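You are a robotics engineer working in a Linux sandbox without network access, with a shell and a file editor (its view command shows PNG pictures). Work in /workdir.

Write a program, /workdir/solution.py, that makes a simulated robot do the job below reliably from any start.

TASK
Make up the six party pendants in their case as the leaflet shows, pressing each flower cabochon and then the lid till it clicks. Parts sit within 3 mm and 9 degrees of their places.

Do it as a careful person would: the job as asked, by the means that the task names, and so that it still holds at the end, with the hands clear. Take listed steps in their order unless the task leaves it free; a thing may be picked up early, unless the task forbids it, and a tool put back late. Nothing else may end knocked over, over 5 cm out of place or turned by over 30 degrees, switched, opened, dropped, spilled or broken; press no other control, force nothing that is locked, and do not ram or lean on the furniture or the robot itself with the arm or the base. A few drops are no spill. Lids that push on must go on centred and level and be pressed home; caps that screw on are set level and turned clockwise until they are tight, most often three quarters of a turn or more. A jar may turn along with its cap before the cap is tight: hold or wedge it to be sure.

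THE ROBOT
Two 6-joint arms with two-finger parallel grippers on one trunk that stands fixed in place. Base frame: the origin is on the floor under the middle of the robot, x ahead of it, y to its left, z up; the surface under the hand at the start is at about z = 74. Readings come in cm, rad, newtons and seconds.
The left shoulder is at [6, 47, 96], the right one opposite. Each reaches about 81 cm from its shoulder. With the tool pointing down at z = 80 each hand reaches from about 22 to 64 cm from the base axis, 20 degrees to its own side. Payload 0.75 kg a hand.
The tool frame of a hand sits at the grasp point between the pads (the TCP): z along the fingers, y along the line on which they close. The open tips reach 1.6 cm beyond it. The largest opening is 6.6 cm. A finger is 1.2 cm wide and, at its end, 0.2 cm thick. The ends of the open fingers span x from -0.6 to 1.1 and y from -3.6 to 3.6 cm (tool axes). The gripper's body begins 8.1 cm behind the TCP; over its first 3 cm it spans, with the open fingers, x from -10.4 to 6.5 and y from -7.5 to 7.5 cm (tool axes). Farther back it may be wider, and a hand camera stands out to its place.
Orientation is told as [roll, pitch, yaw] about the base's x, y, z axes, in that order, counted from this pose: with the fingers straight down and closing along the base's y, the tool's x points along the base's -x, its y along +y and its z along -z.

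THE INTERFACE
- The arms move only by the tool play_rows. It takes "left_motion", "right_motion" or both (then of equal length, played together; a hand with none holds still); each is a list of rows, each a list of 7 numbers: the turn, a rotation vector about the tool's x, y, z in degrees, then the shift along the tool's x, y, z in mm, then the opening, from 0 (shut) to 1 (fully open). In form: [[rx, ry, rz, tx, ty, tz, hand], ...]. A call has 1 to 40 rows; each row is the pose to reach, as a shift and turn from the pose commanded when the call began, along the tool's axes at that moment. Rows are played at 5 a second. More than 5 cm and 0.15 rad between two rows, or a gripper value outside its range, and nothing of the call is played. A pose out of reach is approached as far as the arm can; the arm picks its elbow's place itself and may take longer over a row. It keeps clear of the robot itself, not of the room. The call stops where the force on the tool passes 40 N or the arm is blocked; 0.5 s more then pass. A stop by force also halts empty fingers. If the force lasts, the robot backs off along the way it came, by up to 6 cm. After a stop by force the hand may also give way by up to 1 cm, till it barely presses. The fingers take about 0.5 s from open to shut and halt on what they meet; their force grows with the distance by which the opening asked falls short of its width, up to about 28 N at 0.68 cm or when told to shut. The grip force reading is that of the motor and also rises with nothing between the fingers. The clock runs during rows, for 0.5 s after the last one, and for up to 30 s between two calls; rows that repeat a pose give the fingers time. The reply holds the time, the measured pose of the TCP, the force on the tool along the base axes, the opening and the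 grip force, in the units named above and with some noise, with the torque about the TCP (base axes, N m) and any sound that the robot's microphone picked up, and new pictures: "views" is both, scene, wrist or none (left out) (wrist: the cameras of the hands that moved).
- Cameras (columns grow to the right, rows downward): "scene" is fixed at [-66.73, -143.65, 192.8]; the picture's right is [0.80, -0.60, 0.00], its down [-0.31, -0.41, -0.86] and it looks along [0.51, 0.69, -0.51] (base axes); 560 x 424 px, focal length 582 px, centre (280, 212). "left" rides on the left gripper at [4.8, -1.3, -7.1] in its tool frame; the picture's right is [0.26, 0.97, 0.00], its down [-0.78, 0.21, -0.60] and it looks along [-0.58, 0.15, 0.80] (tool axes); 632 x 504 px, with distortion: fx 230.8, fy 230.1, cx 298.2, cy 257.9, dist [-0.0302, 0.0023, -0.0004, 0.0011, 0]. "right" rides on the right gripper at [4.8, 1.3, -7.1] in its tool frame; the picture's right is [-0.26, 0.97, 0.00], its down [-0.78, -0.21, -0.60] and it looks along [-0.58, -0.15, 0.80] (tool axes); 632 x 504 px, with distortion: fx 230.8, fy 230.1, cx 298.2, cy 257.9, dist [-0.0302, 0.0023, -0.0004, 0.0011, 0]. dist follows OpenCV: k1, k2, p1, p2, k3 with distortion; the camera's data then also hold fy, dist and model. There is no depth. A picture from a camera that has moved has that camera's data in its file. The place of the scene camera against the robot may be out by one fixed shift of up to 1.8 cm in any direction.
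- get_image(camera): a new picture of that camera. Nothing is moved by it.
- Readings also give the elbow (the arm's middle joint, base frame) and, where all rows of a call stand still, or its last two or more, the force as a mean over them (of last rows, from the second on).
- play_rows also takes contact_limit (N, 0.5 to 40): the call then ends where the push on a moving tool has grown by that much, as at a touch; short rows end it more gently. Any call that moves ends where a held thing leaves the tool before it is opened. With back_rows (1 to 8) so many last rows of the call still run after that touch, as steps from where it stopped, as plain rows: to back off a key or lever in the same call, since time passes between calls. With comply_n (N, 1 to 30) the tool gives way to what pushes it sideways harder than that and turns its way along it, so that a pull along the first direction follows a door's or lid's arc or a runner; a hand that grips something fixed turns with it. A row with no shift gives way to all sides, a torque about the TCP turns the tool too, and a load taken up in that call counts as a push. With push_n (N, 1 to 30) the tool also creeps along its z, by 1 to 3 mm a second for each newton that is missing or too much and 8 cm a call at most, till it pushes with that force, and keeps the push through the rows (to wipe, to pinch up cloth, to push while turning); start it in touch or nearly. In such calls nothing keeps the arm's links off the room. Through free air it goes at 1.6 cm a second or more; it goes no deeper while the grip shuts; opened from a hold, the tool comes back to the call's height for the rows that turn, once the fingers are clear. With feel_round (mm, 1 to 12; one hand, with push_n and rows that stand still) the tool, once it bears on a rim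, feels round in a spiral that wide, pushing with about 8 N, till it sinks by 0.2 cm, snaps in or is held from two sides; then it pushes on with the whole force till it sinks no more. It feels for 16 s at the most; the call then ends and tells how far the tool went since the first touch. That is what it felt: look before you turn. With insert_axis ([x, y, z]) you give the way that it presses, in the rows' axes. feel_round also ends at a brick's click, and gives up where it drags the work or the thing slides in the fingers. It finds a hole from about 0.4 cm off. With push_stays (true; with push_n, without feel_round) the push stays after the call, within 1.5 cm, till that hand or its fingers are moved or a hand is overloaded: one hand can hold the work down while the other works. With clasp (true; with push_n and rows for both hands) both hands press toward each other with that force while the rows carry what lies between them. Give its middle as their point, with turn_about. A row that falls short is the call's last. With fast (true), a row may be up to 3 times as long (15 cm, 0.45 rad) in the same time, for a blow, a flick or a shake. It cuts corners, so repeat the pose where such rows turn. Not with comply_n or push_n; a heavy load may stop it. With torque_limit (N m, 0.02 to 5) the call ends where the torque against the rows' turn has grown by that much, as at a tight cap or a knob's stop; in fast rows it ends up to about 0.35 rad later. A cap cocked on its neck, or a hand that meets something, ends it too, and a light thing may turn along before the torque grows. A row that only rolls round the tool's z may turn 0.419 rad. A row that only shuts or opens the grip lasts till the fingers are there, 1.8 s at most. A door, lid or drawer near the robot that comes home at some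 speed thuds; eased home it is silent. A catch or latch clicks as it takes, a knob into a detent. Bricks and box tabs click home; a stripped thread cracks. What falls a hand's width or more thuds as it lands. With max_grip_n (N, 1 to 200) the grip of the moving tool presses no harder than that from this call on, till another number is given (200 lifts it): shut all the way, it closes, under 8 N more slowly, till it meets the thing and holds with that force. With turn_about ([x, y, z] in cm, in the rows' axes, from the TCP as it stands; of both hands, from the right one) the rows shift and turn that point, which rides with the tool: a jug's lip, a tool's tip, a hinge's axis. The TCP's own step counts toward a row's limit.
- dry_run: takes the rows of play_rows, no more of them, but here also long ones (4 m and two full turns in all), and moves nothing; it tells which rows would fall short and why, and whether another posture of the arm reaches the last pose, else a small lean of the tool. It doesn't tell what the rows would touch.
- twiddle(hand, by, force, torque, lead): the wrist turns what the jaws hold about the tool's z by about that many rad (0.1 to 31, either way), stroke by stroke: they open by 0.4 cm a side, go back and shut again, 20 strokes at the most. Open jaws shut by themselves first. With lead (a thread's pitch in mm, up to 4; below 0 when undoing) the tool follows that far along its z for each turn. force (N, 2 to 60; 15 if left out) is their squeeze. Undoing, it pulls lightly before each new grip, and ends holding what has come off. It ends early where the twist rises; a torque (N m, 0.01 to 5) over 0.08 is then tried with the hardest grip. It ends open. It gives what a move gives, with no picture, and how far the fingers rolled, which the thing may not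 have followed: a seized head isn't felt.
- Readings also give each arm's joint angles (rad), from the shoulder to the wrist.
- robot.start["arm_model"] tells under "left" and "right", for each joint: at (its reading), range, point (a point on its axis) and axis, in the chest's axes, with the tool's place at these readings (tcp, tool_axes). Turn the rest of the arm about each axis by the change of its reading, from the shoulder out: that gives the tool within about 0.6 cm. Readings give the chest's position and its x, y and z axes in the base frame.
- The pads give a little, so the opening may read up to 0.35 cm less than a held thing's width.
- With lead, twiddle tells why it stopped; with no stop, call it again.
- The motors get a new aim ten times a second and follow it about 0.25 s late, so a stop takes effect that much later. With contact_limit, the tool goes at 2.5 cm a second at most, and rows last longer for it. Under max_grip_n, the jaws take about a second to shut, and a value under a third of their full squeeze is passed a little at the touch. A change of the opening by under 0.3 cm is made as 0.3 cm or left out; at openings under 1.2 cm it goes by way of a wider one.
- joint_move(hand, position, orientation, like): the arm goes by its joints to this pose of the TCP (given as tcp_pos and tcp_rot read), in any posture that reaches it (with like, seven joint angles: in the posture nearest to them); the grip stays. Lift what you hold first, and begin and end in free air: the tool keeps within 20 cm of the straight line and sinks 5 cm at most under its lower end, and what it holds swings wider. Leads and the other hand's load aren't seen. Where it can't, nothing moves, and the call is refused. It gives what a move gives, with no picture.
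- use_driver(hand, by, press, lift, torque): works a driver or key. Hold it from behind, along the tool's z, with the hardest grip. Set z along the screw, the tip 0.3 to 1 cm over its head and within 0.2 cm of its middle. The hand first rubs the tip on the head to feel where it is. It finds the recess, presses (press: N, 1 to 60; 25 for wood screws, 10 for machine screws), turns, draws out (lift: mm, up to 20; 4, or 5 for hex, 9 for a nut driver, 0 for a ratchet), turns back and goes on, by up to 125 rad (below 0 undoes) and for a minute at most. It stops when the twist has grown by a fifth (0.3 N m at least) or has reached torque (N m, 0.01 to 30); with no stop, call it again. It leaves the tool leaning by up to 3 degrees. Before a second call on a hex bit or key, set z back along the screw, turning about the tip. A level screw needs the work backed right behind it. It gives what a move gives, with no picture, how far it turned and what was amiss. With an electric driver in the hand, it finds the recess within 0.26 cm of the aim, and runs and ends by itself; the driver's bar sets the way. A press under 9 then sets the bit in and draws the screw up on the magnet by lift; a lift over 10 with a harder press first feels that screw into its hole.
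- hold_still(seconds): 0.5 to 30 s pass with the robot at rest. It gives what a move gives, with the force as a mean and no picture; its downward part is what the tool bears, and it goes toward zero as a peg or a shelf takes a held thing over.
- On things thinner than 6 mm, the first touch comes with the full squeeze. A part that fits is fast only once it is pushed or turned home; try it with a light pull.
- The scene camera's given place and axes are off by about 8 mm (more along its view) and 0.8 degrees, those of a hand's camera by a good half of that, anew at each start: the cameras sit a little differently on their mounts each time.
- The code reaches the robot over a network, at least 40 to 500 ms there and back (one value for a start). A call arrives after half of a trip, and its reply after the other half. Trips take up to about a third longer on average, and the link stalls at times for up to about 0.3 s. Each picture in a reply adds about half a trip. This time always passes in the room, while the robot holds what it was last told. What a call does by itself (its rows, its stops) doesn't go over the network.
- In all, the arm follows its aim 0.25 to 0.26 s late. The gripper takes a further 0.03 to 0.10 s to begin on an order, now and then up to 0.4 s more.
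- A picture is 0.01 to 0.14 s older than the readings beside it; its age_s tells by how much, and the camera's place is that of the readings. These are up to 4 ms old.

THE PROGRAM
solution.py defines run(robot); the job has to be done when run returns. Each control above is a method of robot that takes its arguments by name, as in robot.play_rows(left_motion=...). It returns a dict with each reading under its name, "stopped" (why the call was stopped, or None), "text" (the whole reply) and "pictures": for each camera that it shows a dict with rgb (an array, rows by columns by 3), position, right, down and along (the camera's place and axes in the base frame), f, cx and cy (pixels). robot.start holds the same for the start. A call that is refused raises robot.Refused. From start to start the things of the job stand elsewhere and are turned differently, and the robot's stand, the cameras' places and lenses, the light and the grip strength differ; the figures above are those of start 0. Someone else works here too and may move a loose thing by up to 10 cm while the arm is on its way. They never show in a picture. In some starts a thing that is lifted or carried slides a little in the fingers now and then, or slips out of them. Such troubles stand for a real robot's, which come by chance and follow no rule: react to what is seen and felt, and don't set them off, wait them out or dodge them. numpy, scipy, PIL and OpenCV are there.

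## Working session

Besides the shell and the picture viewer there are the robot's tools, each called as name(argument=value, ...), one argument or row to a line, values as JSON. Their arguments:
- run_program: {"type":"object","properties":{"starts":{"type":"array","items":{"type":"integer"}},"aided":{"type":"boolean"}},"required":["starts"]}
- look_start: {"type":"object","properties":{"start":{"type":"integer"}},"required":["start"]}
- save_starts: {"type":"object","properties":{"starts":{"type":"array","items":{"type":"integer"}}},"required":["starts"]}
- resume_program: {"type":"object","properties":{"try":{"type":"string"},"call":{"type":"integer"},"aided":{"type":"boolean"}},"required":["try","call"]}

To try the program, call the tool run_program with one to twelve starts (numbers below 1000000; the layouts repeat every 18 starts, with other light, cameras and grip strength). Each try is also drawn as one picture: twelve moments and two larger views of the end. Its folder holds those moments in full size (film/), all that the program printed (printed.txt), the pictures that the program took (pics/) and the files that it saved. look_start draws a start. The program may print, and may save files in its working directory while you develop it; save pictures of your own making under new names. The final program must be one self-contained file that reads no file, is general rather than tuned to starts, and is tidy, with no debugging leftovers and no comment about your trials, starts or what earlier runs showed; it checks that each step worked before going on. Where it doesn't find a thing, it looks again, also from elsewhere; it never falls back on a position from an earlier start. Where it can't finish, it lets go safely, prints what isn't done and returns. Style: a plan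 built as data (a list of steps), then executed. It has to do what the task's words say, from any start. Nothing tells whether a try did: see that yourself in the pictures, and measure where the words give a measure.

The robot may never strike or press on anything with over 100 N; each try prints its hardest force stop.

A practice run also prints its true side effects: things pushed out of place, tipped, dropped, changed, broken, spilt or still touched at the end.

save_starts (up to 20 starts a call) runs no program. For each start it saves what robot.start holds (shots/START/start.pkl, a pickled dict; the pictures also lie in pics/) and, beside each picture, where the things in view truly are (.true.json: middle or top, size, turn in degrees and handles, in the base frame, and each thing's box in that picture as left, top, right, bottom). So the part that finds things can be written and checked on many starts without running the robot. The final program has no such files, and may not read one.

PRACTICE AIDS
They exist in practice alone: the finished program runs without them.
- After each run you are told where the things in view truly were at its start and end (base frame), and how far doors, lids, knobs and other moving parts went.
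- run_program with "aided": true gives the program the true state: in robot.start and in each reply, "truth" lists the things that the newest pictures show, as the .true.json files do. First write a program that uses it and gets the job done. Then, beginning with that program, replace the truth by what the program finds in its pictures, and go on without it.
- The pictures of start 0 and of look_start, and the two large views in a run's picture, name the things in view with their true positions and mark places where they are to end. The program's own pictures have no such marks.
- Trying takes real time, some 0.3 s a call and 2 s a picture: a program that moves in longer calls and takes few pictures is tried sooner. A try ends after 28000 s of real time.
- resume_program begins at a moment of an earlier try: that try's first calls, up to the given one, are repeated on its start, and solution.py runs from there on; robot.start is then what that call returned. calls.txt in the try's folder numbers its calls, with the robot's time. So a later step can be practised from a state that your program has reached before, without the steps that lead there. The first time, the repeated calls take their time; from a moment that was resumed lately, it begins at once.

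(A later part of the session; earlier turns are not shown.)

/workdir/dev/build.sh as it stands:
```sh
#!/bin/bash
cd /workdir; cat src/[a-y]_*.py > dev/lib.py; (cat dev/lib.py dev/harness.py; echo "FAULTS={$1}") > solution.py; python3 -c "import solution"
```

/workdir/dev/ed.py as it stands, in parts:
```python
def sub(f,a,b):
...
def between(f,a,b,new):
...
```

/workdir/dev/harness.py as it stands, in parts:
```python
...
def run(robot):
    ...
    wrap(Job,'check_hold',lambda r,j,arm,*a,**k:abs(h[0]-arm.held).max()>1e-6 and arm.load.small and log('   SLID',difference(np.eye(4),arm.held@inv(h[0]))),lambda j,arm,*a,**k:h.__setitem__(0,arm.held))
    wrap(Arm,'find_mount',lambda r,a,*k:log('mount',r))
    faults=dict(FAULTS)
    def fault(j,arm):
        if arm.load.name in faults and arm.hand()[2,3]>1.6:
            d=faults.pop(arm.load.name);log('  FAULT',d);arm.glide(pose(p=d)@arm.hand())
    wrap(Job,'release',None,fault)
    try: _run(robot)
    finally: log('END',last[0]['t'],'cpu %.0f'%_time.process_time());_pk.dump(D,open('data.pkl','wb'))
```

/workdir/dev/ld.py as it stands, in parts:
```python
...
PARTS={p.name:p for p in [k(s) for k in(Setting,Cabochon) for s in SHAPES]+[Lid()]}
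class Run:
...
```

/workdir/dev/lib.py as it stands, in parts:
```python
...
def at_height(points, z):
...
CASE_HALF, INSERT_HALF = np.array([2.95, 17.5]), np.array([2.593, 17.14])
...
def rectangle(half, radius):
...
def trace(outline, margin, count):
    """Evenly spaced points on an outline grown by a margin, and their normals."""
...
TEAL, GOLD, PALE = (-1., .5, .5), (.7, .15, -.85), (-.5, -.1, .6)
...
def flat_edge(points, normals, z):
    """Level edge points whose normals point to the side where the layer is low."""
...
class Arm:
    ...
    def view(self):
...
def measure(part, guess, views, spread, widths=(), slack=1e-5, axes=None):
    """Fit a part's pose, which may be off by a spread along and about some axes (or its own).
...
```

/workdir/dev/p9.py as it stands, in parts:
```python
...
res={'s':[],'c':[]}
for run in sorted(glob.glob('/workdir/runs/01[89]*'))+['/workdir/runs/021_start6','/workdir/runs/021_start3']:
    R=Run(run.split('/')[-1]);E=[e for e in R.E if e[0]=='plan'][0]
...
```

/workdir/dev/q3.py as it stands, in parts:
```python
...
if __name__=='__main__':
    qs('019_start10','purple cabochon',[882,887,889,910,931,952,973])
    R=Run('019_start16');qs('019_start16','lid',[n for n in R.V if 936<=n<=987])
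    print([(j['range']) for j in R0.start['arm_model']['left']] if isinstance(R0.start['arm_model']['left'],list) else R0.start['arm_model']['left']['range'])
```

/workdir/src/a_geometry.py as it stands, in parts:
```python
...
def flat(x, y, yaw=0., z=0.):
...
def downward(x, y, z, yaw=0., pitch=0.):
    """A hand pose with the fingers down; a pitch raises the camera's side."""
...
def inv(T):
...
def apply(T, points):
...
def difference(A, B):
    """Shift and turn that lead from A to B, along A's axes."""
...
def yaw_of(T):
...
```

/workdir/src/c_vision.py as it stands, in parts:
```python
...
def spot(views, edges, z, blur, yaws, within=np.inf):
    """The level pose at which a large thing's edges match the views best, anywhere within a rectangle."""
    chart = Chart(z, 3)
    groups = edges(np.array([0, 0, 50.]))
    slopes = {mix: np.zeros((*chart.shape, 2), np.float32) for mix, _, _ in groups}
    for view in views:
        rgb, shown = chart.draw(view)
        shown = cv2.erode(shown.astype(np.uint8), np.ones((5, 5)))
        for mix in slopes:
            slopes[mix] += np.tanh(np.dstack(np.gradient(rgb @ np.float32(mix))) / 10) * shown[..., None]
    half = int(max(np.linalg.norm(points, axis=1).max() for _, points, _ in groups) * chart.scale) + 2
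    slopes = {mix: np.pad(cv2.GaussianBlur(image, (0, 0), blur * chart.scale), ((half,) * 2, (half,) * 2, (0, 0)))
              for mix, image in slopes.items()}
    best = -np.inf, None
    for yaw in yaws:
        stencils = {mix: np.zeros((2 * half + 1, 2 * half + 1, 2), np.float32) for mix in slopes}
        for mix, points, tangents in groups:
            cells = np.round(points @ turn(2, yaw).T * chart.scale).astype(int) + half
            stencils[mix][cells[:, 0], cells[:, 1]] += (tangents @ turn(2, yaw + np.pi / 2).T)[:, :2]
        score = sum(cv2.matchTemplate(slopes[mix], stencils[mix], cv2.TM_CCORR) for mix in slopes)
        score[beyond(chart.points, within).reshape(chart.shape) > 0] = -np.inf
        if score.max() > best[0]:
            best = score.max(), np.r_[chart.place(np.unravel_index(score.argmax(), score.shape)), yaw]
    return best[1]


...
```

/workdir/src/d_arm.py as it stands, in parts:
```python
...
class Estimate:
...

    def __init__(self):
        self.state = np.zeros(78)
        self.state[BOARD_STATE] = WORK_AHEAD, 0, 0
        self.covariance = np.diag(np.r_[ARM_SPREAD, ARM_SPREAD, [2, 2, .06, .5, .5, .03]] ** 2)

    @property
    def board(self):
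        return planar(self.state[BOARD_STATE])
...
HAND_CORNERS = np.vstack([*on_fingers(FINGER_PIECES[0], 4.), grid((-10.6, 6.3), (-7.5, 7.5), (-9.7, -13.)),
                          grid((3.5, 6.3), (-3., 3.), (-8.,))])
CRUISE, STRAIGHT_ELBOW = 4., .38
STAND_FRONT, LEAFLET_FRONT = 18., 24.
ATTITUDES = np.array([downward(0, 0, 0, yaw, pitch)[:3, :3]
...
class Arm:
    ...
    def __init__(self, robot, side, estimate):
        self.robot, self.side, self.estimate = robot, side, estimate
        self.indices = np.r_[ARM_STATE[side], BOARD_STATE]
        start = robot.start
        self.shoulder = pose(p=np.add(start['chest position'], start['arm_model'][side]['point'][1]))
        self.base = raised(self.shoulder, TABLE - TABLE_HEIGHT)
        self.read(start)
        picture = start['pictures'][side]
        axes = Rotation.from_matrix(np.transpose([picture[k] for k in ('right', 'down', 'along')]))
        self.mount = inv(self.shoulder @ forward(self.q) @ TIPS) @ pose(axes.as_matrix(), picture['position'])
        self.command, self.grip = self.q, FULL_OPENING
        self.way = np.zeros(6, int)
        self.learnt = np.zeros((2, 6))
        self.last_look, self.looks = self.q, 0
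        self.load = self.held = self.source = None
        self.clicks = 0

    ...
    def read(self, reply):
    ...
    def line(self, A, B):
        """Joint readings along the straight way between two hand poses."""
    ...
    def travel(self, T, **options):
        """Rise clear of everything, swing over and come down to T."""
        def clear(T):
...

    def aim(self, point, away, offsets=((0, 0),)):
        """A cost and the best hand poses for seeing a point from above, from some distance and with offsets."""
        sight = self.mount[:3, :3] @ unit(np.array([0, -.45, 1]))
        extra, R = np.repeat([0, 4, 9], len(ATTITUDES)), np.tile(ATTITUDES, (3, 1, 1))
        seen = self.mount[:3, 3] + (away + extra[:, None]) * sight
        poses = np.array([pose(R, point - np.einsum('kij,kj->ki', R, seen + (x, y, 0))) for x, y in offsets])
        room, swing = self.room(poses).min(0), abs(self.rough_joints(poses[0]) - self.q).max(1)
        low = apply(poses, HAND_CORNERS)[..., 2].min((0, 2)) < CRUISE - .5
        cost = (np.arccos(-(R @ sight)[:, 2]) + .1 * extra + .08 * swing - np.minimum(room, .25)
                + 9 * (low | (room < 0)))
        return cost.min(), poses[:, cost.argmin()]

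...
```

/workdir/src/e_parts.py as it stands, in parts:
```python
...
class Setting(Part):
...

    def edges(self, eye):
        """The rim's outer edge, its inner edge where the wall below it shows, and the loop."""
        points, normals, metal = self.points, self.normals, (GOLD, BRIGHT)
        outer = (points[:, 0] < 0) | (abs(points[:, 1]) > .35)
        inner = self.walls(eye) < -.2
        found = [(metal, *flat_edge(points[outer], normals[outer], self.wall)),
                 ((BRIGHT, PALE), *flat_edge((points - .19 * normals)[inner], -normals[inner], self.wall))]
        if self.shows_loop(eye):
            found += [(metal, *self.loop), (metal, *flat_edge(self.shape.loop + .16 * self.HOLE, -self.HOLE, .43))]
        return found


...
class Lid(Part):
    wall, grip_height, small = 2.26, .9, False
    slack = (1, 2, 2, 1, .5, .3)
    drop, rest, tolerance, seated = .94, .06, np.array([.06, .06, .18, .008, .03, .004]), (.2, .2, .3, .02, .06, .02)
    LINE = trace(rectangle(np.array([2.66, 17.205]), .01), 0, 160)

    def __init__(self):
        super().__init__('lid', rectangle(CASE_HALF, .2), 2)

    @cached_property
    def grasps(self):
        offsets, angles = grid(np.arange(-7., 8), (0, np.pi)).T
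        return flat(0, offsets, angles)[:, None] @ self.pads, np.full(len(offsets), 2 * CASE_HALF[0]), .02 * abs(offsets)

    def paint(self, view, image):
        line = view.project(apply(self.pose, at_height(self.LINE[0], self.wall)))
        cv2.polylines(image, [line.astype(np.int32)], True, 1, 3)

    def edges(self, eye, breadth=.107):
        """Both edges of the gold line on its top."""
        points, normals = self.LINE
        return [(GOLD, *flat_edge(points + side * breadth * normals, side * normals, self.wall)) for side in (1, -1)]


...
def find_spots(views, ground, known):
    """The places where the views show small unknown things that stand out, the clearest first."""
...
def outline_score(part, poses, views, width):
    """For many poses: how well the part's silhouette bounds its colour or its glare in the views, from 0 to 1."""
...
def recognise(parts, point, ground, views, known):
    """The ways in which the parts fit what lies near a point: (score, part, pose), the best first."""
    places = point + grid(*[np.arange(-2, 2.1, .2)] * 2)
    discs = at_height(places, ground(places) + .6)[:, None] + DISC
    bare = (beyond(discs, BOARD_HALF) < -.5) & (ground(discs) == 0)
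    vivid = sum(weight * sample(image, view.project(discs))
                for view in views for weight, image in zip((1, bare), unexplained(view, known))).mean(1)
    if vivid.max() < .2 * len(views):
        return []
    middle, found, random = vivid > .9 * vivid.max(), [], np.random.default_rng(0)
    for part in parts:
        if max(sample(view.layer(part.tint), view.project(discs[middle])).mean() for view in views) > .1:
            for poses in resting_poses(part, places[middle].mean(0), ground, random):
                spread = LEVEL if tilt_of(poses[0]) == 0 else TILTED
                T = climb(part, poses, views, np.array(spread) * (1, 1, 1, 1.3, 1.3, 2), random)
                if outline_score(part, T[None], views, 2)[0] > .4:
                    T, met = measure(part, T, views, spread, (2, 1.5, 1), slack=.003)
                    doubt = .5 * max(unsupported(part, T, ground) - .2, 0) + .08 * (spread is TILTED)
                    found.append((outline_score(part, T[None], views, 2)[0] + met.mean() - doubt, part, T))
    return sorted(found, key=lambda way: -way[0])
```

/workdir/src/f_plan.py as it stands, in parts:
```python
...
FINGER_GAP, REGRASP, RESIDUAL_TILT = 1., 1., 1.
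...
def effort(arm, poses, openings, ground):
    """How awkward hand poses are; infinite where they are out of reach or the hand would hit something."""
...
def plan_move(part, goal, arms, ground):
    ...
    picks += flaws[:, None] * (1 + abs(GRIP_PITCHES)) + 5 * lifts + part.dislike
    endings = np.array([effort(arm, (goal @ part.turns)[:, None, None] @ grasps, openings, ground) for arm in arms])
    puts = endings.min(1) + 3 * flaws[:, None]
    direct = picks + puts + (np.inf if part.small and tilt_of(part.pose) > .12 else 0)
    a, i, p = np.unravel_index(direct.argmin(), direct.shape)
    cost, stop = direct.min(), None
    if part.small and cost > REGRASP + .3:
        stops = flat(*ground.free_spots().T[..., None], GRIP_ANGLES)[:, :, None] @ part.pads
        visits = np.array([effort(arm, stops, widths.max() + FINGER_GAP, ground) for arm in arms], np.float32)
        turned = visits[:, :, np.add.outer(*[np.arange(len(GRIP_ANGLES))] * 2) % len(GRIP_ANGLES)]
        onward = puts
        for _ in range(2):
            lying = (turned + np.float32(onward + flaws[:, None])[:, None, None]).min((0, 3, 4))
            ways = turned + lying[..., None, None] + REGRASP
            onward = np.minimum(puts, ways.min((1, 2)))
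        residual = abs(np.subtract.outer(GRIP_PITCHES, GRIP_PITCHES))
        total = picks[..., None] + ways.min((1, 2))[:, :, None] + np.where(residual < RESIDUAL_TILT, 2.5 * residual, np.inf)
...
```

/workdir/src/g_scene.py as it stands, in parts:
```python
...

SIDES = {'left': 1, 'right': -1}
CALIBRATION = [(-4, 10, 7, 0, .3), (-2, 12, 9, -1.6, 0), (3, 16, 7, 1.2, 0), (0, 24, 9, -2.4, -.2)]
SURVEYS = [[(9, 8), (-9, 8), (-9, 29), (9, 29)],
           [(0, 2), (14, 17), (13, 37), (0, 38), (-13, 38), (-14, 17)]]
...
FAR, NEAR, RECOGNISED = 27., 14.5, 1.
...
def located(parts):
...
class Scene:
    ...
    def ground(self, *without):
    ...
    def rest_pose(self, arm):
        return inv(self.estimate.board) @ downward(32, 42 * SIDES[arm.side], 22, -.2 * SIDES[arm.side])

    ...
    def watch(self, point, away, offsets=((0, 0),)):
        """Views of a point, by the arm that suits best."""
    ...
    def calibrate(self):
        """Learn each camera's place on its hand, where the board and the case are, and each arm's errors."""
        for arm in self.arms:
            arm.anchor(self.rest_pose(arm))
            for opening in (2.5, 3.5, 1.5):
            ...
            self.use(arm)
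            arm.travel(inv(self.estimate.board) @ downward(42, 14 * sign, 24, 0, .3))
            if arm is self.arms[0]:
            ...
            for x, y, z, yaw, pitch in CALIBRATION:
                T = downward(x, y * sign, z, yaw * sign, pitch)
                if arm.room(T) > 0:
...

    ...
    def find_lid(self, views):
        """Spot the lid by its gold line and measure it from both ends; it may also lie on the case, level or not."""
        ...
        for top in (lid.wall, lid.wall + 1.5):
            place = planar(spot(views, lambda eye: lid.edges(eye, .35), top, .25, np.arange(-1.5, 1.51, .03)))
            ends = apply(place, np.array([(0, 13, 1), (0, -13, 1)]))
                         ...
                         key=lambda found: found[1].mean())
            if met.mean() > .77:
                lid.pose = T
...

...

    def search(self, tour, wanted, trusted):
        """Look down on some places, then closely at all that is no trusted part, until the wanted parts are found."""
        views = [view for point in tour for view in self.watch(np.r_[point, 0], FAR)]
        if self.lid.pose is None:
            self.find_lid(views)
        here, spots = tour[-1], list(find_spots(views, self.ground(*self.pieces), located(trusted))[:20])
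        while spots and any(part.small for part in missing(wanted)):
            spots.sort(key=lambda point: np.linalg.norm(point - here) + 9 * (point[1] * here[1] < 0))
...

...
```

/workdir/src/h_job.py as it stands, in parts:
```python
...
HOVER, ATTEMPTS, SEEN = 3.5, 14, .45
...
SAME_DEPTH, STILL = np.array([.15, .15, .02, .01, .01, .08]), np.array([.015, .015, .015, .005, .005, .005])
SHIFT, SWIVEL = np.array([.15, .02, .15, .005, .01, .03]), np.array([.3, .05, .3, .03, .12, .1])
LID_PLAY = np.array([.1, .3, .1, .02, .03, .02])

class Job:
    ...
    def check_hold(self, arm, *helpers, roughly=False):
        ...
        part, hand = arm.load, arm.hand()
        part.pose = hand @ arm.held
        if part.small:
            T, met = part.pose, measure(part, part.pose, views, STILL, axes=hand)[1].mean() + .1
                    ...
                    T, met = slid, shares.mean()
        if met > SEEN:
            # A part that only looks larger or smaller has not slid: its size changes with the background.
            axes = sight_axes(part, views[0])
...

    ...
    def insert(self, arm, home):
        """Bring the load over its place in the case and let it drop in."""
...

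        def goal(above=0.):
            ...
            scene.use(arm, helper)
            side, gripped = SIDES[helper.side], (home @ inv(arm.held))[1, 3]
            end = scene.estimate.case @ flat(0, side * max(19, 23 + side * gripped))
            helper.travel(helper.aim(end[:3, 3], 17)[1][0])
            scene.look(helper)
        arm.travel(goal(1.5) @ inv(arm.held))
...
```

View /tmp/o1.png

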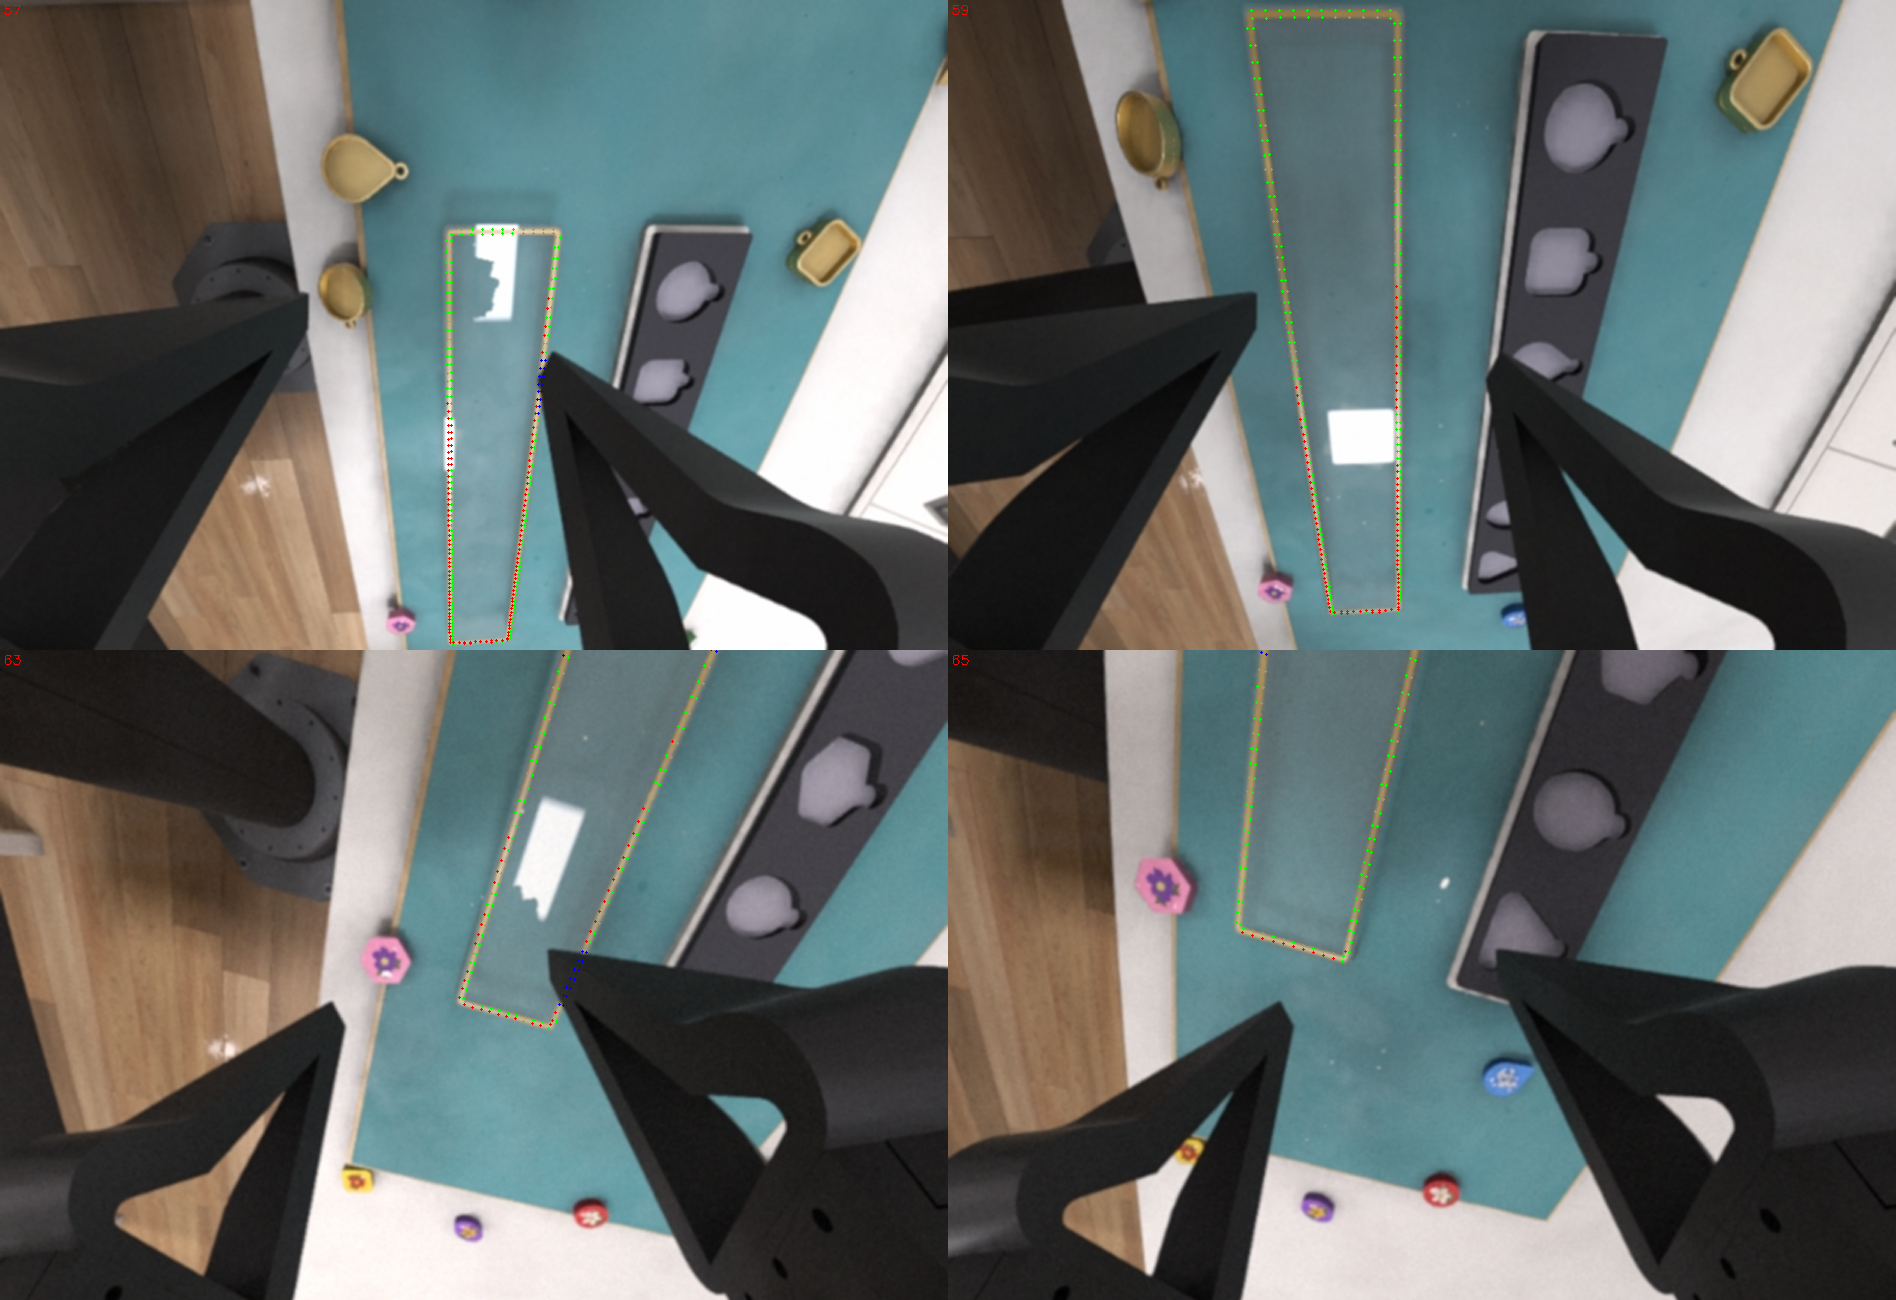

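View /tmp/o.png

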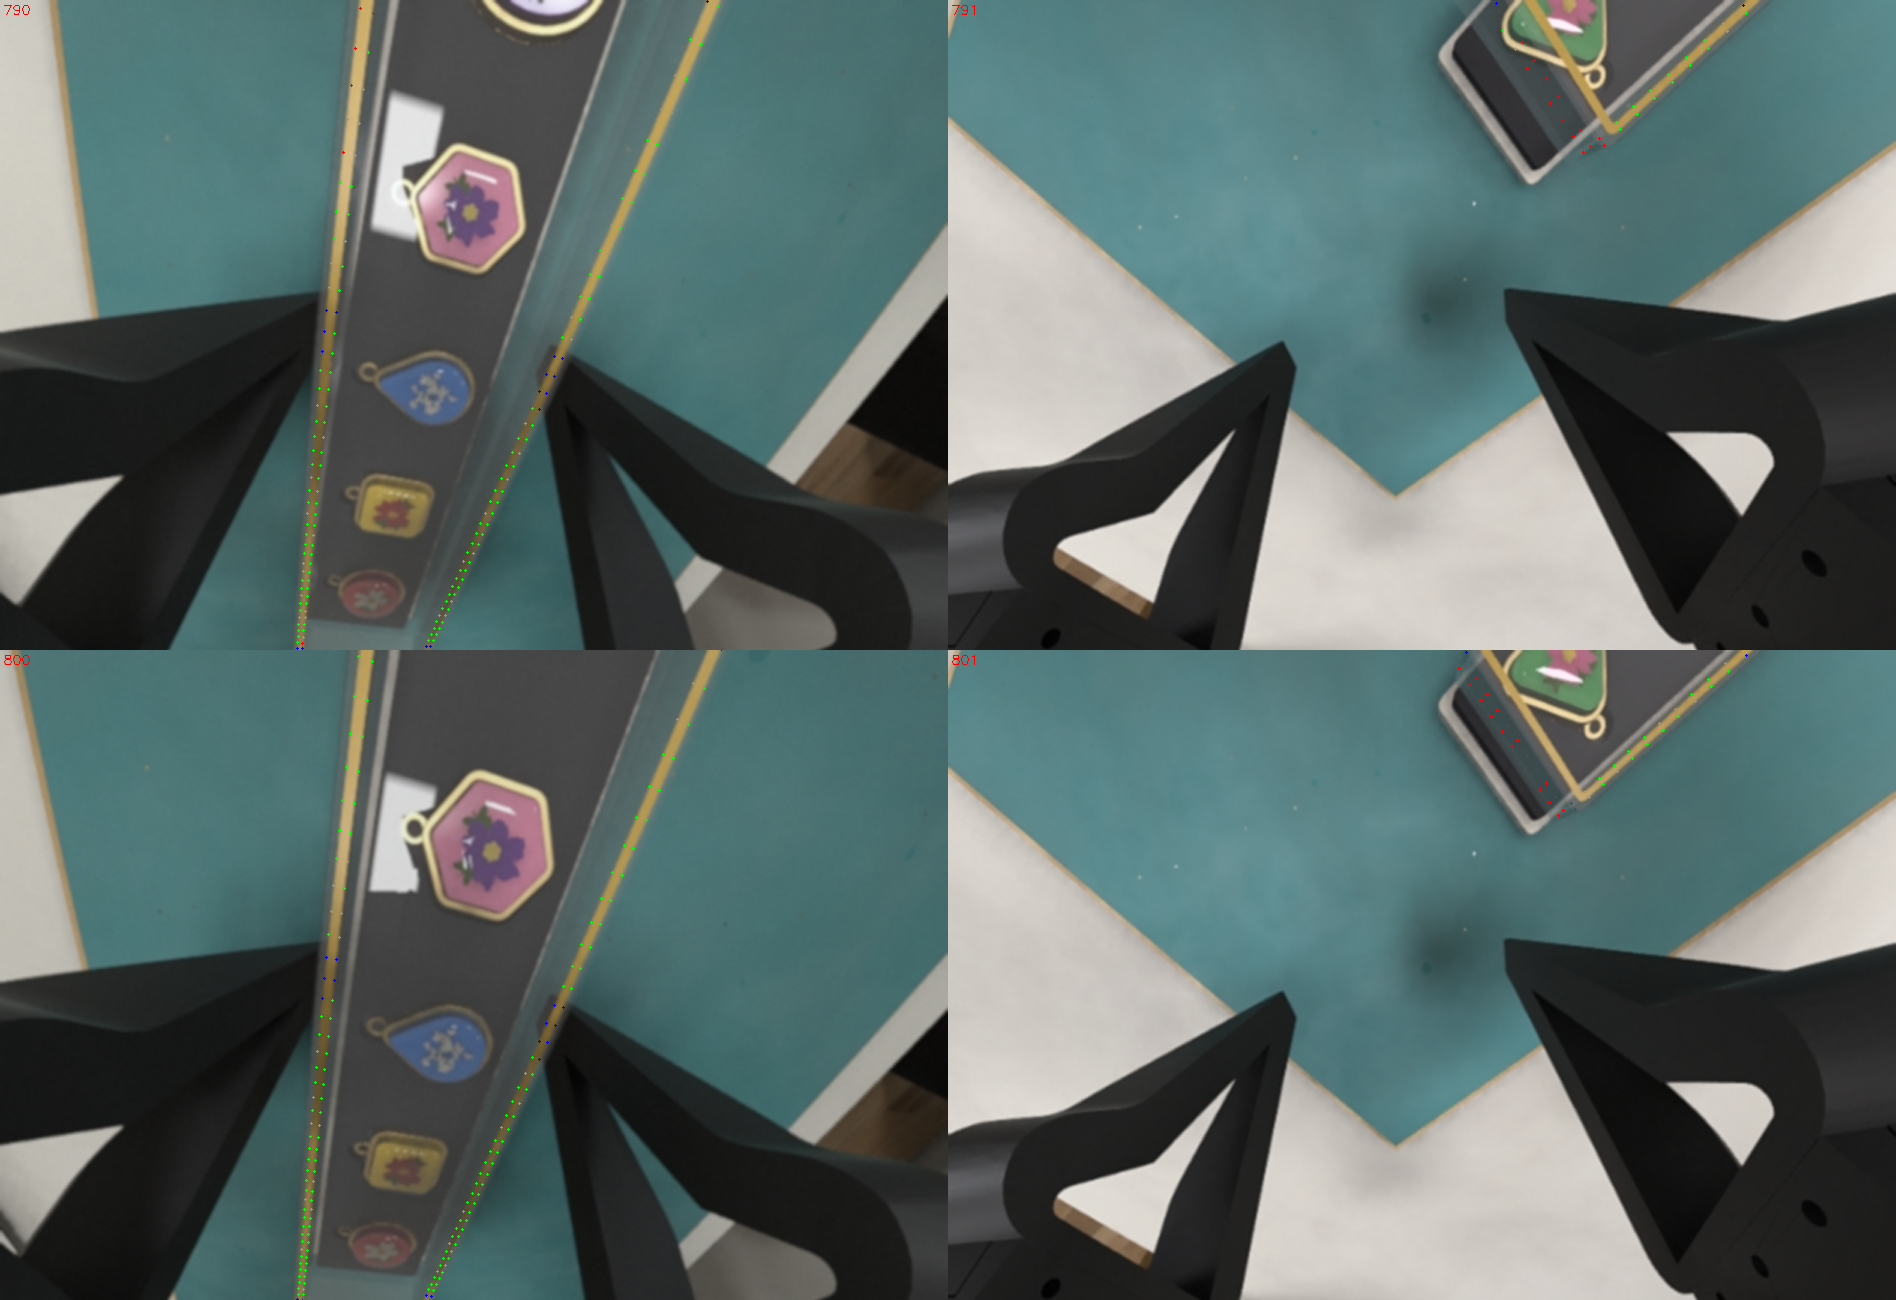

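```bash
cd /workdir/dev && cat > r3.py <<'E'
from ld import *
import lib
lid=PARTS['lid']
def mk(s):
    def edges(eye):
        points, normals = lid.LINE
        sight = at_height(points, lid.wall) - eye
        blur = s * np.linalg.norm(sight, axis=1) * np.hypot(1, (sight[:, :2] * normals).sum(1) / sight[:, 2])
        half = (.107 ** 4 + blur[:, None] ** 4) ** .25
        return [(GOLD, *flat_edge(points + side * half * normals, side * normals, lid.wall)) for side in (1, -1)]
    return edges
for run in ['022_start34','022_start31','022_start29','019_start8','019_start10','019_start14','019_start16','021_start3','021_start6']:
    R=Run(run);e=[e for e in R.E if e[0]=='measure' and e[1]=='lid'][0];vs=[R.view(n) for n in e[3]];out=[]
    for s in (0,.004,.005,.006,.007):
        lid.edges=mk(s);T,met=measure(lid,e[4],vs,(.1,.1,.1,.01,.02,.01));out.append('%.2f/%.2f z%.2f'%(met.mean(),met.min(),T[2,3]))
    print(run,out)
E
python3 r3.py
```

```text
022_start34 ['0.71/0.58 z0.02', '0.83/0.69 z-0.00', '0.91/0.84 z-0.01', '0.96/0.94 z-0.01', '0.91/0.88 z-0.01']
022_start31 ['0.85/0.66 z0.01', '0.97/0.87 z-0.01', '0.99/0.97 z-0.01', '0.95/0.92 z-0.01', '0.87/0.70 z-0.02']
022_start29 ['0.84/0.49 z0.00', '0.90/0.63 z-0.02', '0.94/0.79 z-0.03', '0.92/0.87 z-0.04', '0.76/0.60 z-0.04']
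019_start8 ['0.91/0.88 z-0.03', '0.94/0.91 z-0.03', '0.95/0.93 z-0.03', '0.90/0.87 z-0.01', '0.74/0.61 z0.01']
019_start10 ['0.95/0.94 z0.00', '0.97/0.96 z0.00', '0.98/0.98 z0.01', '0.97/0.95 z0.02', '0.86/0.85 z0.04']
019_start14 ['0.78/0.71 z-0.05', '0.95/0.90 z-0.03', '0.98/0.96 z-0.03', '0.97/0.95 z-0.02', '0.94/0.91 z-0.02']
019_start16 ['0.76/0.76 z-0.01', '0.95/0.92 z-0.01', '0.99/0.98 z-0.01', '0.97/0.96 z-0.01', '0.94/0.91 z0.00']
021_start3 ['0.81/0.68 z0.01', '0.95/0.92 z-0.01', '0.98/0.96 z-0.02', '0.94/0.89 z-0.01', '0.80/0.70 z0.00']
021_start6 ['0.85/0.63 z-0.02', '0.95/0.84 z-0.02', '0.96/0.92 z-0.02', '0.89/0.79 z-0.02', '0.75/0.59 z-0.01']
```

```bash
cd /workdir && cat dev/ed.py && python3 - <<'E'
import sys;sys.path.insert(0,'dev')
from ed import *
e,f,g,h,d='src/e_parts.py','src/f_plan.py','src/g_scene.py','src/h_job.py','src/d_arm.py'
sub(e,"""    LINE = trace(rectangle(np.array([2.66, 17.205]), .01), 0, 160)

    def __init__(self):
        super().__init__('lid', rectangle(CASE_HALF, .2), 2)
""","""
    def __init__(self):
        super().__init__('lid', rectangle(CASE_HALF, .2), 2)
        points, normals = trace(rectangle(np.array([2.66, 17.205]), .01), 0, 480)
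        denser_at_ends = (np.arange(480) % 3 == 0) | (abs(normals[:, 1]) > .5)
        self.line = points[denser_at_ends], normals[denser_at_ends]
""")
sub(e,"at_height(self.LINE[0], self.wall)","at_height(self.line[0], self.wall)")
sub(e,'''    def edges(self, eye, breadth=.107):
        """Both edges of the gold line on its top."""
        points, normals = self.LINE
        return [(GOLD, *flat_edge(points + side * breadth * normals, side * normals, self.wall)) for side in (1, -1)]
''','''    def edges(self, eye):
        """Both edges of the gold line on its top, which looks broader from afar."""
        points, normals = self.line
        sight = at_height(points, self.wall) - eye
        blur = .0052 * np.linalg.norm(sight, axis=1) * np.hypot(1, (sight[:, :2] * normals).sum(1) / sight[:, 2])
        half = (.107 ** 4 + blur[:, None] ** 4) ** .25
        return [(GOLD, *flat_edge(points + side * half * normals, side * normals, self.wall)) for side in (1, -1)]
''')
sub(g,"spot(views, lambda eye: lid.edges(eye, .35), top,","spot(views, lid.edges, top,")
sub('src/c_vision.py',"edges(np.array([0, 0, 50.]))","edges(np.array([0, 0, 65.]))")
sub(g,"if met.mean() > .77:","if met.mean() > .75:")
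# memory
sub(e,"""                    found.append((outline_score(part, T[None], views, 2)[0] + met.mean() - doubt, part, T))
""","""                    found.append((outline_score(part, T[None], views, 2)[0] + met.mean() - doubt, part, T))
        for view in views:
            view.layers.clear()
""")
sub(g,"""        views = [view for point in tour for view in self.watch(np.r_[point, 0], FAR)]
        if self.lid.pose is None:
            self.find_lid(views)
        here, spots = tour[-1], list(find_spots(views, self.ground(*self.pieces), located(trusted))[:20])
""","""        here, spots = tour[-1], self.survey(tour, trusted)
""")
sub(g,'''    def search(self, tour, wanted, trusted):
        """Look down on some places, then closely at all that is no trusted part, until the wanted parts are found."""
''','''    def survey(self, tour, trusted):
        """Look down on some places; returns where small things lie that are no trusted parts."""
        views = [view for point in tour for view in self.watch(np.r_[point, 0], FAR)]
        if self.lid.pose is None:
            self.find_lid(views)
        return list(find_spots(views, self.ground(*self.pieces), located(trusted))[:20])

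    def search(self, tour, wanted, trusted):
        """Look closely at one thing after another that a survey shows, until the wanted parts are found."""
''')
sub(f,"visits = np.array([effort(arm, stops, widths.max() + FINGER_GAP, ground) for arm in arms], np.float32)",
 "visits = np.float32([[effort(arm, spot, widths.max() + FINGER_GAP, ground) for spot in stops] for arm in arms])")
# helper's aim
sub(g,"SIDES = {'left': 1, 'right': -1}\n","")
sub(d,"CRUISE, STRAIGHT_ELBOW = 4., .38\n","SIDES = {'left': 1, 'right': -1}\nCRUISE, STRAIGHT_ELBOW = 4., .38\n")
sub(d,"self.robot, self.side, self.estimate = robot, side, estimate","self.robot, self.side, self.sign, self.estimate = robot, side, SIDES[side], estimate")
sub(d,'''    def aim(self, point, away, offsets=((0, 0),)):
        """A cost and the best hand poses for seeing a point from above, from some distance and with offsets."""
''','''    def aim(self, point, away, offsets=((0, 0),), other_hand=None):
        """A cost and the best hand poses for seeing a point from above, from some distance and with offsets."""
''')
sub(d,"""        low = apply(poses, HAND_CORNERS)[..., 2].min((0, 2)) < CRUISE - .5
        cost = (np.arccos(-(R @ sight)[:, 2]) + .1 * extra + .08 * swing - np.minimum(room, .25)
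                + 9 * (low | (room < 0)))
""","""        corners = apply(poses, HAND_CORNERS)
        low = corners[..., 2].min((0, 2)) < CRUISE - .5
        cost = np.arccos(-(R @ sight)[:, 2]) + .1 * extra + .08 * swing - np.minimum(room, .25) + 9 * (low | (room < 0))
        if other_hand is not None:
            taken = (self.sign * apply(other_hand, HAND_CORNERS)[:, 1]).max() + 5
            cost += np.maximum(taken - (self.sign * corners[..., 1]).min((0, 2)), 0)
""")
sub(h,"""            side, gripped = SIDES[helper.side], (home @ inv(arm.held))[1, 3]
            end = scene.estimate.case @ flat(0, side * max(19, 23 + side * gripped))
            helper.travel(helper.aim(end[:3, 3], 17)[1][0])
""","""            end = scene.estimate.case @ flat(0, helper.sign * CASE_HALF[1], z=2.)
            helper.travel(helper.aim(end[:3, 3], NEAR + 2, other_hand=goal() @ inv(arm.held))[1][0])
""")
import re
s=open(g).read().replace("SIDES[arm.side]","arm.sign");open(g,'w').write(s)
sub(g,"            sign = arm.sign\n","")
sub(g,"14 * sign, 24","14 * arm.sign, 24")
sub(g,"downward(x, y * sign, z, yaw * sign, pitch)","downward(x, y * arm.sign, z, yaw * arm.sign, pitch)")
E
cat > dev/r4.py <<'E'
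from ld import *
lid=PARTS['lid']
for run in sys.argv[1:]:
    R=Run(run)
    for e in R.E:
        if e[0]=='measure' and e[1]=='lid' and len(e[3])==2:
            vs=[R.view(n) for n in e[3]];out=[]
            for k in (1,2,3):
                T,met=measure(lid,e[2],vs,k*LID_PLAY,(5,3,2));d=difference(e[2],T)
                T2,met2=measure(lid,T,vs,np.array([.03,.6,.05,.01,.01,.003]),(5,3,2));out.append('y%.2f rx%.3f %s -> %.2f %s'%(d[1],d[3],met,difference(T,T2)[1],met2))
            print(run,e[3],*out,sep=' | ')
E
dev/build.sh; cd dev; python3 r2.py; python3 r4.py 022_start29 022_start31
```

```text
def sub(f,a,b):
    f='/workdir/'+f;s=open(f).read();assert s.count(a)==1,(f,a,s.count(a));open(f,'w').write(s.replace(a,b))
def between(f,a,b,new):
    f='/workdir/'+f;s=open(f).read();i=s.index(a);j=s.index(b,i) if b else len(s);open(f,'w').write(s[:i]+new+s[j:])
start peak 10 MB now 10 t 0.0
import peak 85 MB now 84 t 0.5
sit peak 108 MB now 106 t 0.5
9
views peak 148 MB now 148 t 0.7
spots peak 216 MB now 214 t 1.5
022_start29 | [790, 791] | y-0.59 rx-0.069 [0.99 0.15] -> 0.55 [1.   0.82] | y-0.03 rx-0.069 [1.   0.84] -> -0.00 [1.   0.84] | y-0.59 rx-0.069 [0.99 0.14] -> 0.55 [1.   0.82]
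022_start29 | [793, 794] | y0.59 rx-0.003 [1.   0.96] -> 0.00 [1.   0.94] | y0.59 rx-0.003 [1.   0.94] -> 0.00 [1.   0.96] | y0.59 rx-0.003 [1.   0.96] -> -0.00 [1.   0.94]
022_start29 | [800, 801] | y0.64 rx-0.000 [1. 1.] -> 0.00 [1. 1.] | y-0.52 rx-0.000 [1.   0.23] -> 1.16 [1.   0.97] | y0.64 rx-0.000 [1.   0.99] -> 0.00 [1.   0.99]
022_start29 | [804, 805] | y0.64 rx-0.020 [0.99 0.97] -> -0.00 [0.99 0.97] | y0.63 rx-0.020 [0.99 0.97] -> 0.00 [0.99 0.97] | y0.63 rx-0.020 [0.99 0.97] -> -0.00 [0.99 0.97]
022_start29 | [840, 841] | y-0.02 rx-0.006 [1.   0.96] -> -0.00 [1.   0.96] | y-0.02 rx-0.006 [1.   0.96] -> -0.00 [1.   0.96] | y-0.02 rx-0.006 [1.   0.96] -> 0.00 [1.   0.96]
022_start29 | [843, 844] | y0.03 rx0.000 [0.99 0.92] -> 0.00 [1.   0.92] | y0.03 rx-0.000 [1.   0.92] -> -0.00 [1.   0.92] | y0.03 rx0.000 [1.   0.92] -> -0.00 [1.   0.92]
022_start29 | [853, 854] | y-0.01 rx0.002 [1.   0.96] -> -0.00 [1.   0.97] | y-0.01 rx0.002 [1.   0.98] -> -0.00 [1.   0.96] | y-0.01 rx0.002 [1.   0.95] -> 0.00 [1.   0.97]
022_start29 | [865, 866] | y-0.00 rx0.001 [1.   0.95] -> 0.00 [1.   0.95] | y-0.00 rx0.001 [1.   0.95] -> 0.00 [1.   0.95] | y-0.00 rx0.001 [1.   0.95] -> 0.00 [1.   0.95]
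022_start29 | [875, 876] | y0.01 rx0.001 [1.   0.97] -> -0.00 [1.   0.96] | y0.01 rx0.001 [1.   0.97] -> -0.00 [1.   0.97] | y0.01 rx0.001 [1.   0.96] -> -0.00 [1.   0.97]
022_start29 | [879, 880] | y-0.04 rx0.003 [0.99 0.99] -> 0.00 [0.99 0.99] | y-0.04 rx0.003 [0.99 1.  ] -> 0.00 [0.99 0.99] | y-0.04 rx0.003 [0.99 0.99] -> 0.00 [0.99 0.99]
022_start31 | [771, 772] | y0.15 rx-0.008 [1.   0.95] -> 0.00 [1.   0.97] | y0.15 rx-0.008 [1.   0.97] -> -0.00 [1.   0.97] | y0.15 rx-0.008 [1.   0.97] -> 0.00 [1.   0.97]
022_start31 | [774, 775] | y0.01 rx-0.000 [1. 1.] -> -0.00 [1. 1.] | y0.01 rx-0.000 [1. 1.] -> 0.00 [1. 1.] | y0.01 rx-0.000 [1. 1.] -> 0.00 [1. 1.]
022_start31 | [785, 786] | y0.01 rx0.000 [1. 1.] -> -0.00 [1. 1.] | y0.01 rx0.000 [1. 1.] -> -0.00 [1. 1.] | y0.01 rx0.000 [1. 1.] -> -0.00 [1. 1.]
022_start31 | [795, 796] | y0.02 rx0.001 [1. 1.] -> 0.00 [1. 1.] | y0.02 rx0.001 [1. 1.] -> 0.00 [1. 1.] | y0.02 rx0.001 [1. 1.] -> -0.00 [1. 1.]
022_start31 | [799, 800] | y0.08 rx0.001 [0.99 0.99] -> 0.00 [0.99 0.99] | y0.08 rx0.002 [0.99 0.99] -> 0.00 [0.99 0.99] | y0.08 rx0.002 [0.99 0.99] -> -0.00 [0.99 0.99]Traceback (most recent call last):
  File "/workdir/dev/r2.py", line 9, in <module>
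    spot(vs, lambda eye: PARTS['lid'].edges(eye, .35), 2.26, .25, np.arange(-1.5, 1.51, .03));rss('spot')
    ~~~~^^^^^^^^^^^^^^^^^^^^^^^^^^^^^^^^^^^^^^^^^^^^^^^^^^^^^^^^^^^^^^^^^^^^^^^^^^^^^^^^^^^^^
  File "/workdir/dev/lib.py", line 449, in spot
    groups = edges(np.array([0, 0, 65.]))
  File "/workdir/dev/r2.py", line 9, in <lambda>
    spot(vs, lambda eye: PARTS['lid'].edges(eye, .35), 2.26, .25, np.arange(-1.5, 1.51, .03));rss('spot')
                         ~~~~~~~~~~~~~~~~~~^^^^^^^^^^
TypeError: Lid.edges() takes 2 positional arguments but 3 were given
```

```bash
cd /workdir && python3 - <<'E'
import sys;sys.path.insert(0,'dev')
from ed import *
h='src/h_job.py'
sub(h,"LID_PLAY = np.array([.1, .3, .1, .02, .03, .02])","LID_PLAY, LENGTHWISE = np.array([.15, .45, .15, .03, .04, .03]), np.array([.03, .6, .05, .01, .01, .003])")
between(h,"        part.pose = hand @ arm.held\n        if part.small:","        if met > SEEN:\n            # A part","""        part.pose = T = hand @ arm.held
        if part.small:
            met = measure(part, T, views, STILL, axes=hand)[1].mean() + .1
            searches, axes = [(.85, SHIFT), (.55, SWIVEL)], hand
        else:
            met, searches, axes = 0, [(1, LID_PLAY), (.93, LENGTHWISE), (.8, 2 * LID_PLAY), (.8, LENGTHWISE)], None
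        for enough, spread in searches:
            if met < enough:
                slid, shares = measure(part, T, views, spread, (5, 3, 2), axes=axes)
                if shares.mean() > met:
                    T, met = slid, shares.mean()
""")
E
sed -i "s/lambda eye: PARTS\['lid'\].edges(eye, .35), 2.26, .25, np.arange(-1.5, 1.51, .03));/PARTS['lid'].edges, 2.26, .25, np.arange(-1.5, 1.51, .03));/; s/;rss('spot')/;del vs;R.c.clear();rss('spot')/" dev/r2.py
cat > dev/r5.py <<'E'
from ld import *
lid=PARTS['lid']
for run in ['022_start34','022_start31','022_start29','019_start8','019_start10','019_start14','019_start16','021_start3','021_start6']:
    R=Run(run);e=[e for e in R.E if e[0]=='measure' and e[1]=='lid'][0];ns=sorted(R.V);i=ns.index(e[3][0]);vs=[R.view(n) for n in ns[i-8:i]]
    print(run,spot(vs,lid.edges,lid.wall,.25,np.arange(-1.5,1.51,.03)),e[4][:3,3],yaw_of(e[4]).round(2))
E
sed -i "s/log('END',last\[0\]\['t'\],'cpu %.0f'%_time.process_time())/log('END',last[0]['t'],'cpu %.0f'%_time.process_time(),'MB',__import__('resource').getrusage(0).ru_maxrss\/\/1024)/" dev/harness.py; tail -1 dev/harness.py
dev/build.sh; cd dev; python3 r2.py; python3 r5.py; cd ..; rm -rf runs/022_start{19,22,23,25,28,30,33,35,27}
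```

```text
    finally: log('END',last[0]['t'],'cpu %.0f'%_time.process_time(),'MB',__import__('resource').getrusage(0).ru_maxrss//1024);_pk.dump(D,open('data.pkl','wb'))
start peak 10 MB now 10 t 0.0
import peak 85 MB now 84 t 0.4
sit peak 108 MB now 106 t 0.5
9
views peak 147 MB now 148 t 0.7
spots peak 216 MB now 213 t 1.5
spot peak 216 MB now 212 t 2.4
recog peak 246 MB now 208 t 3.0
plan peak 277 MB now 208 t 3.9
[[ -0.88   0.    -0.48 -13.55]
 [ -0.     1.    -0.     6.  ]
 [  0.48   0.    -0.88   0.53]
 [  0.     0.     0.     1.  ]]
022_start34 [-7.67  0.    0.  ] [-7.48  0.02  0.02] 0.0
022_start31 [-7.67  0.    0.  ] [-7.48 -0.01  0.  ] 0.0
022_start29 [-7.67  0.    0.  ] [-7.47 -0.   -0.  ] 0.0
019_start8 [-6.   -7.67 -0.06] [-6.1  -7.71 -0.03] -0.07
019_start10 [-7.67  0.    0.  ] [-7.47  0.01  0.  ] 0.0
019_start14 [-7.67  0.    0.  ] [-7.48 -0.04 -0.05] 0.0
019_start16 [-7.67  0.    0.  ] [-7.5   0.01 -0.01] -0.0
021_start3 [-7.67  0.    0.  ] [-7.47 -0.02  0.01] 0.0
021_start6 [-7.67  0.    0.  ] [-7.48 -0.02 -0.02] 0.0
```

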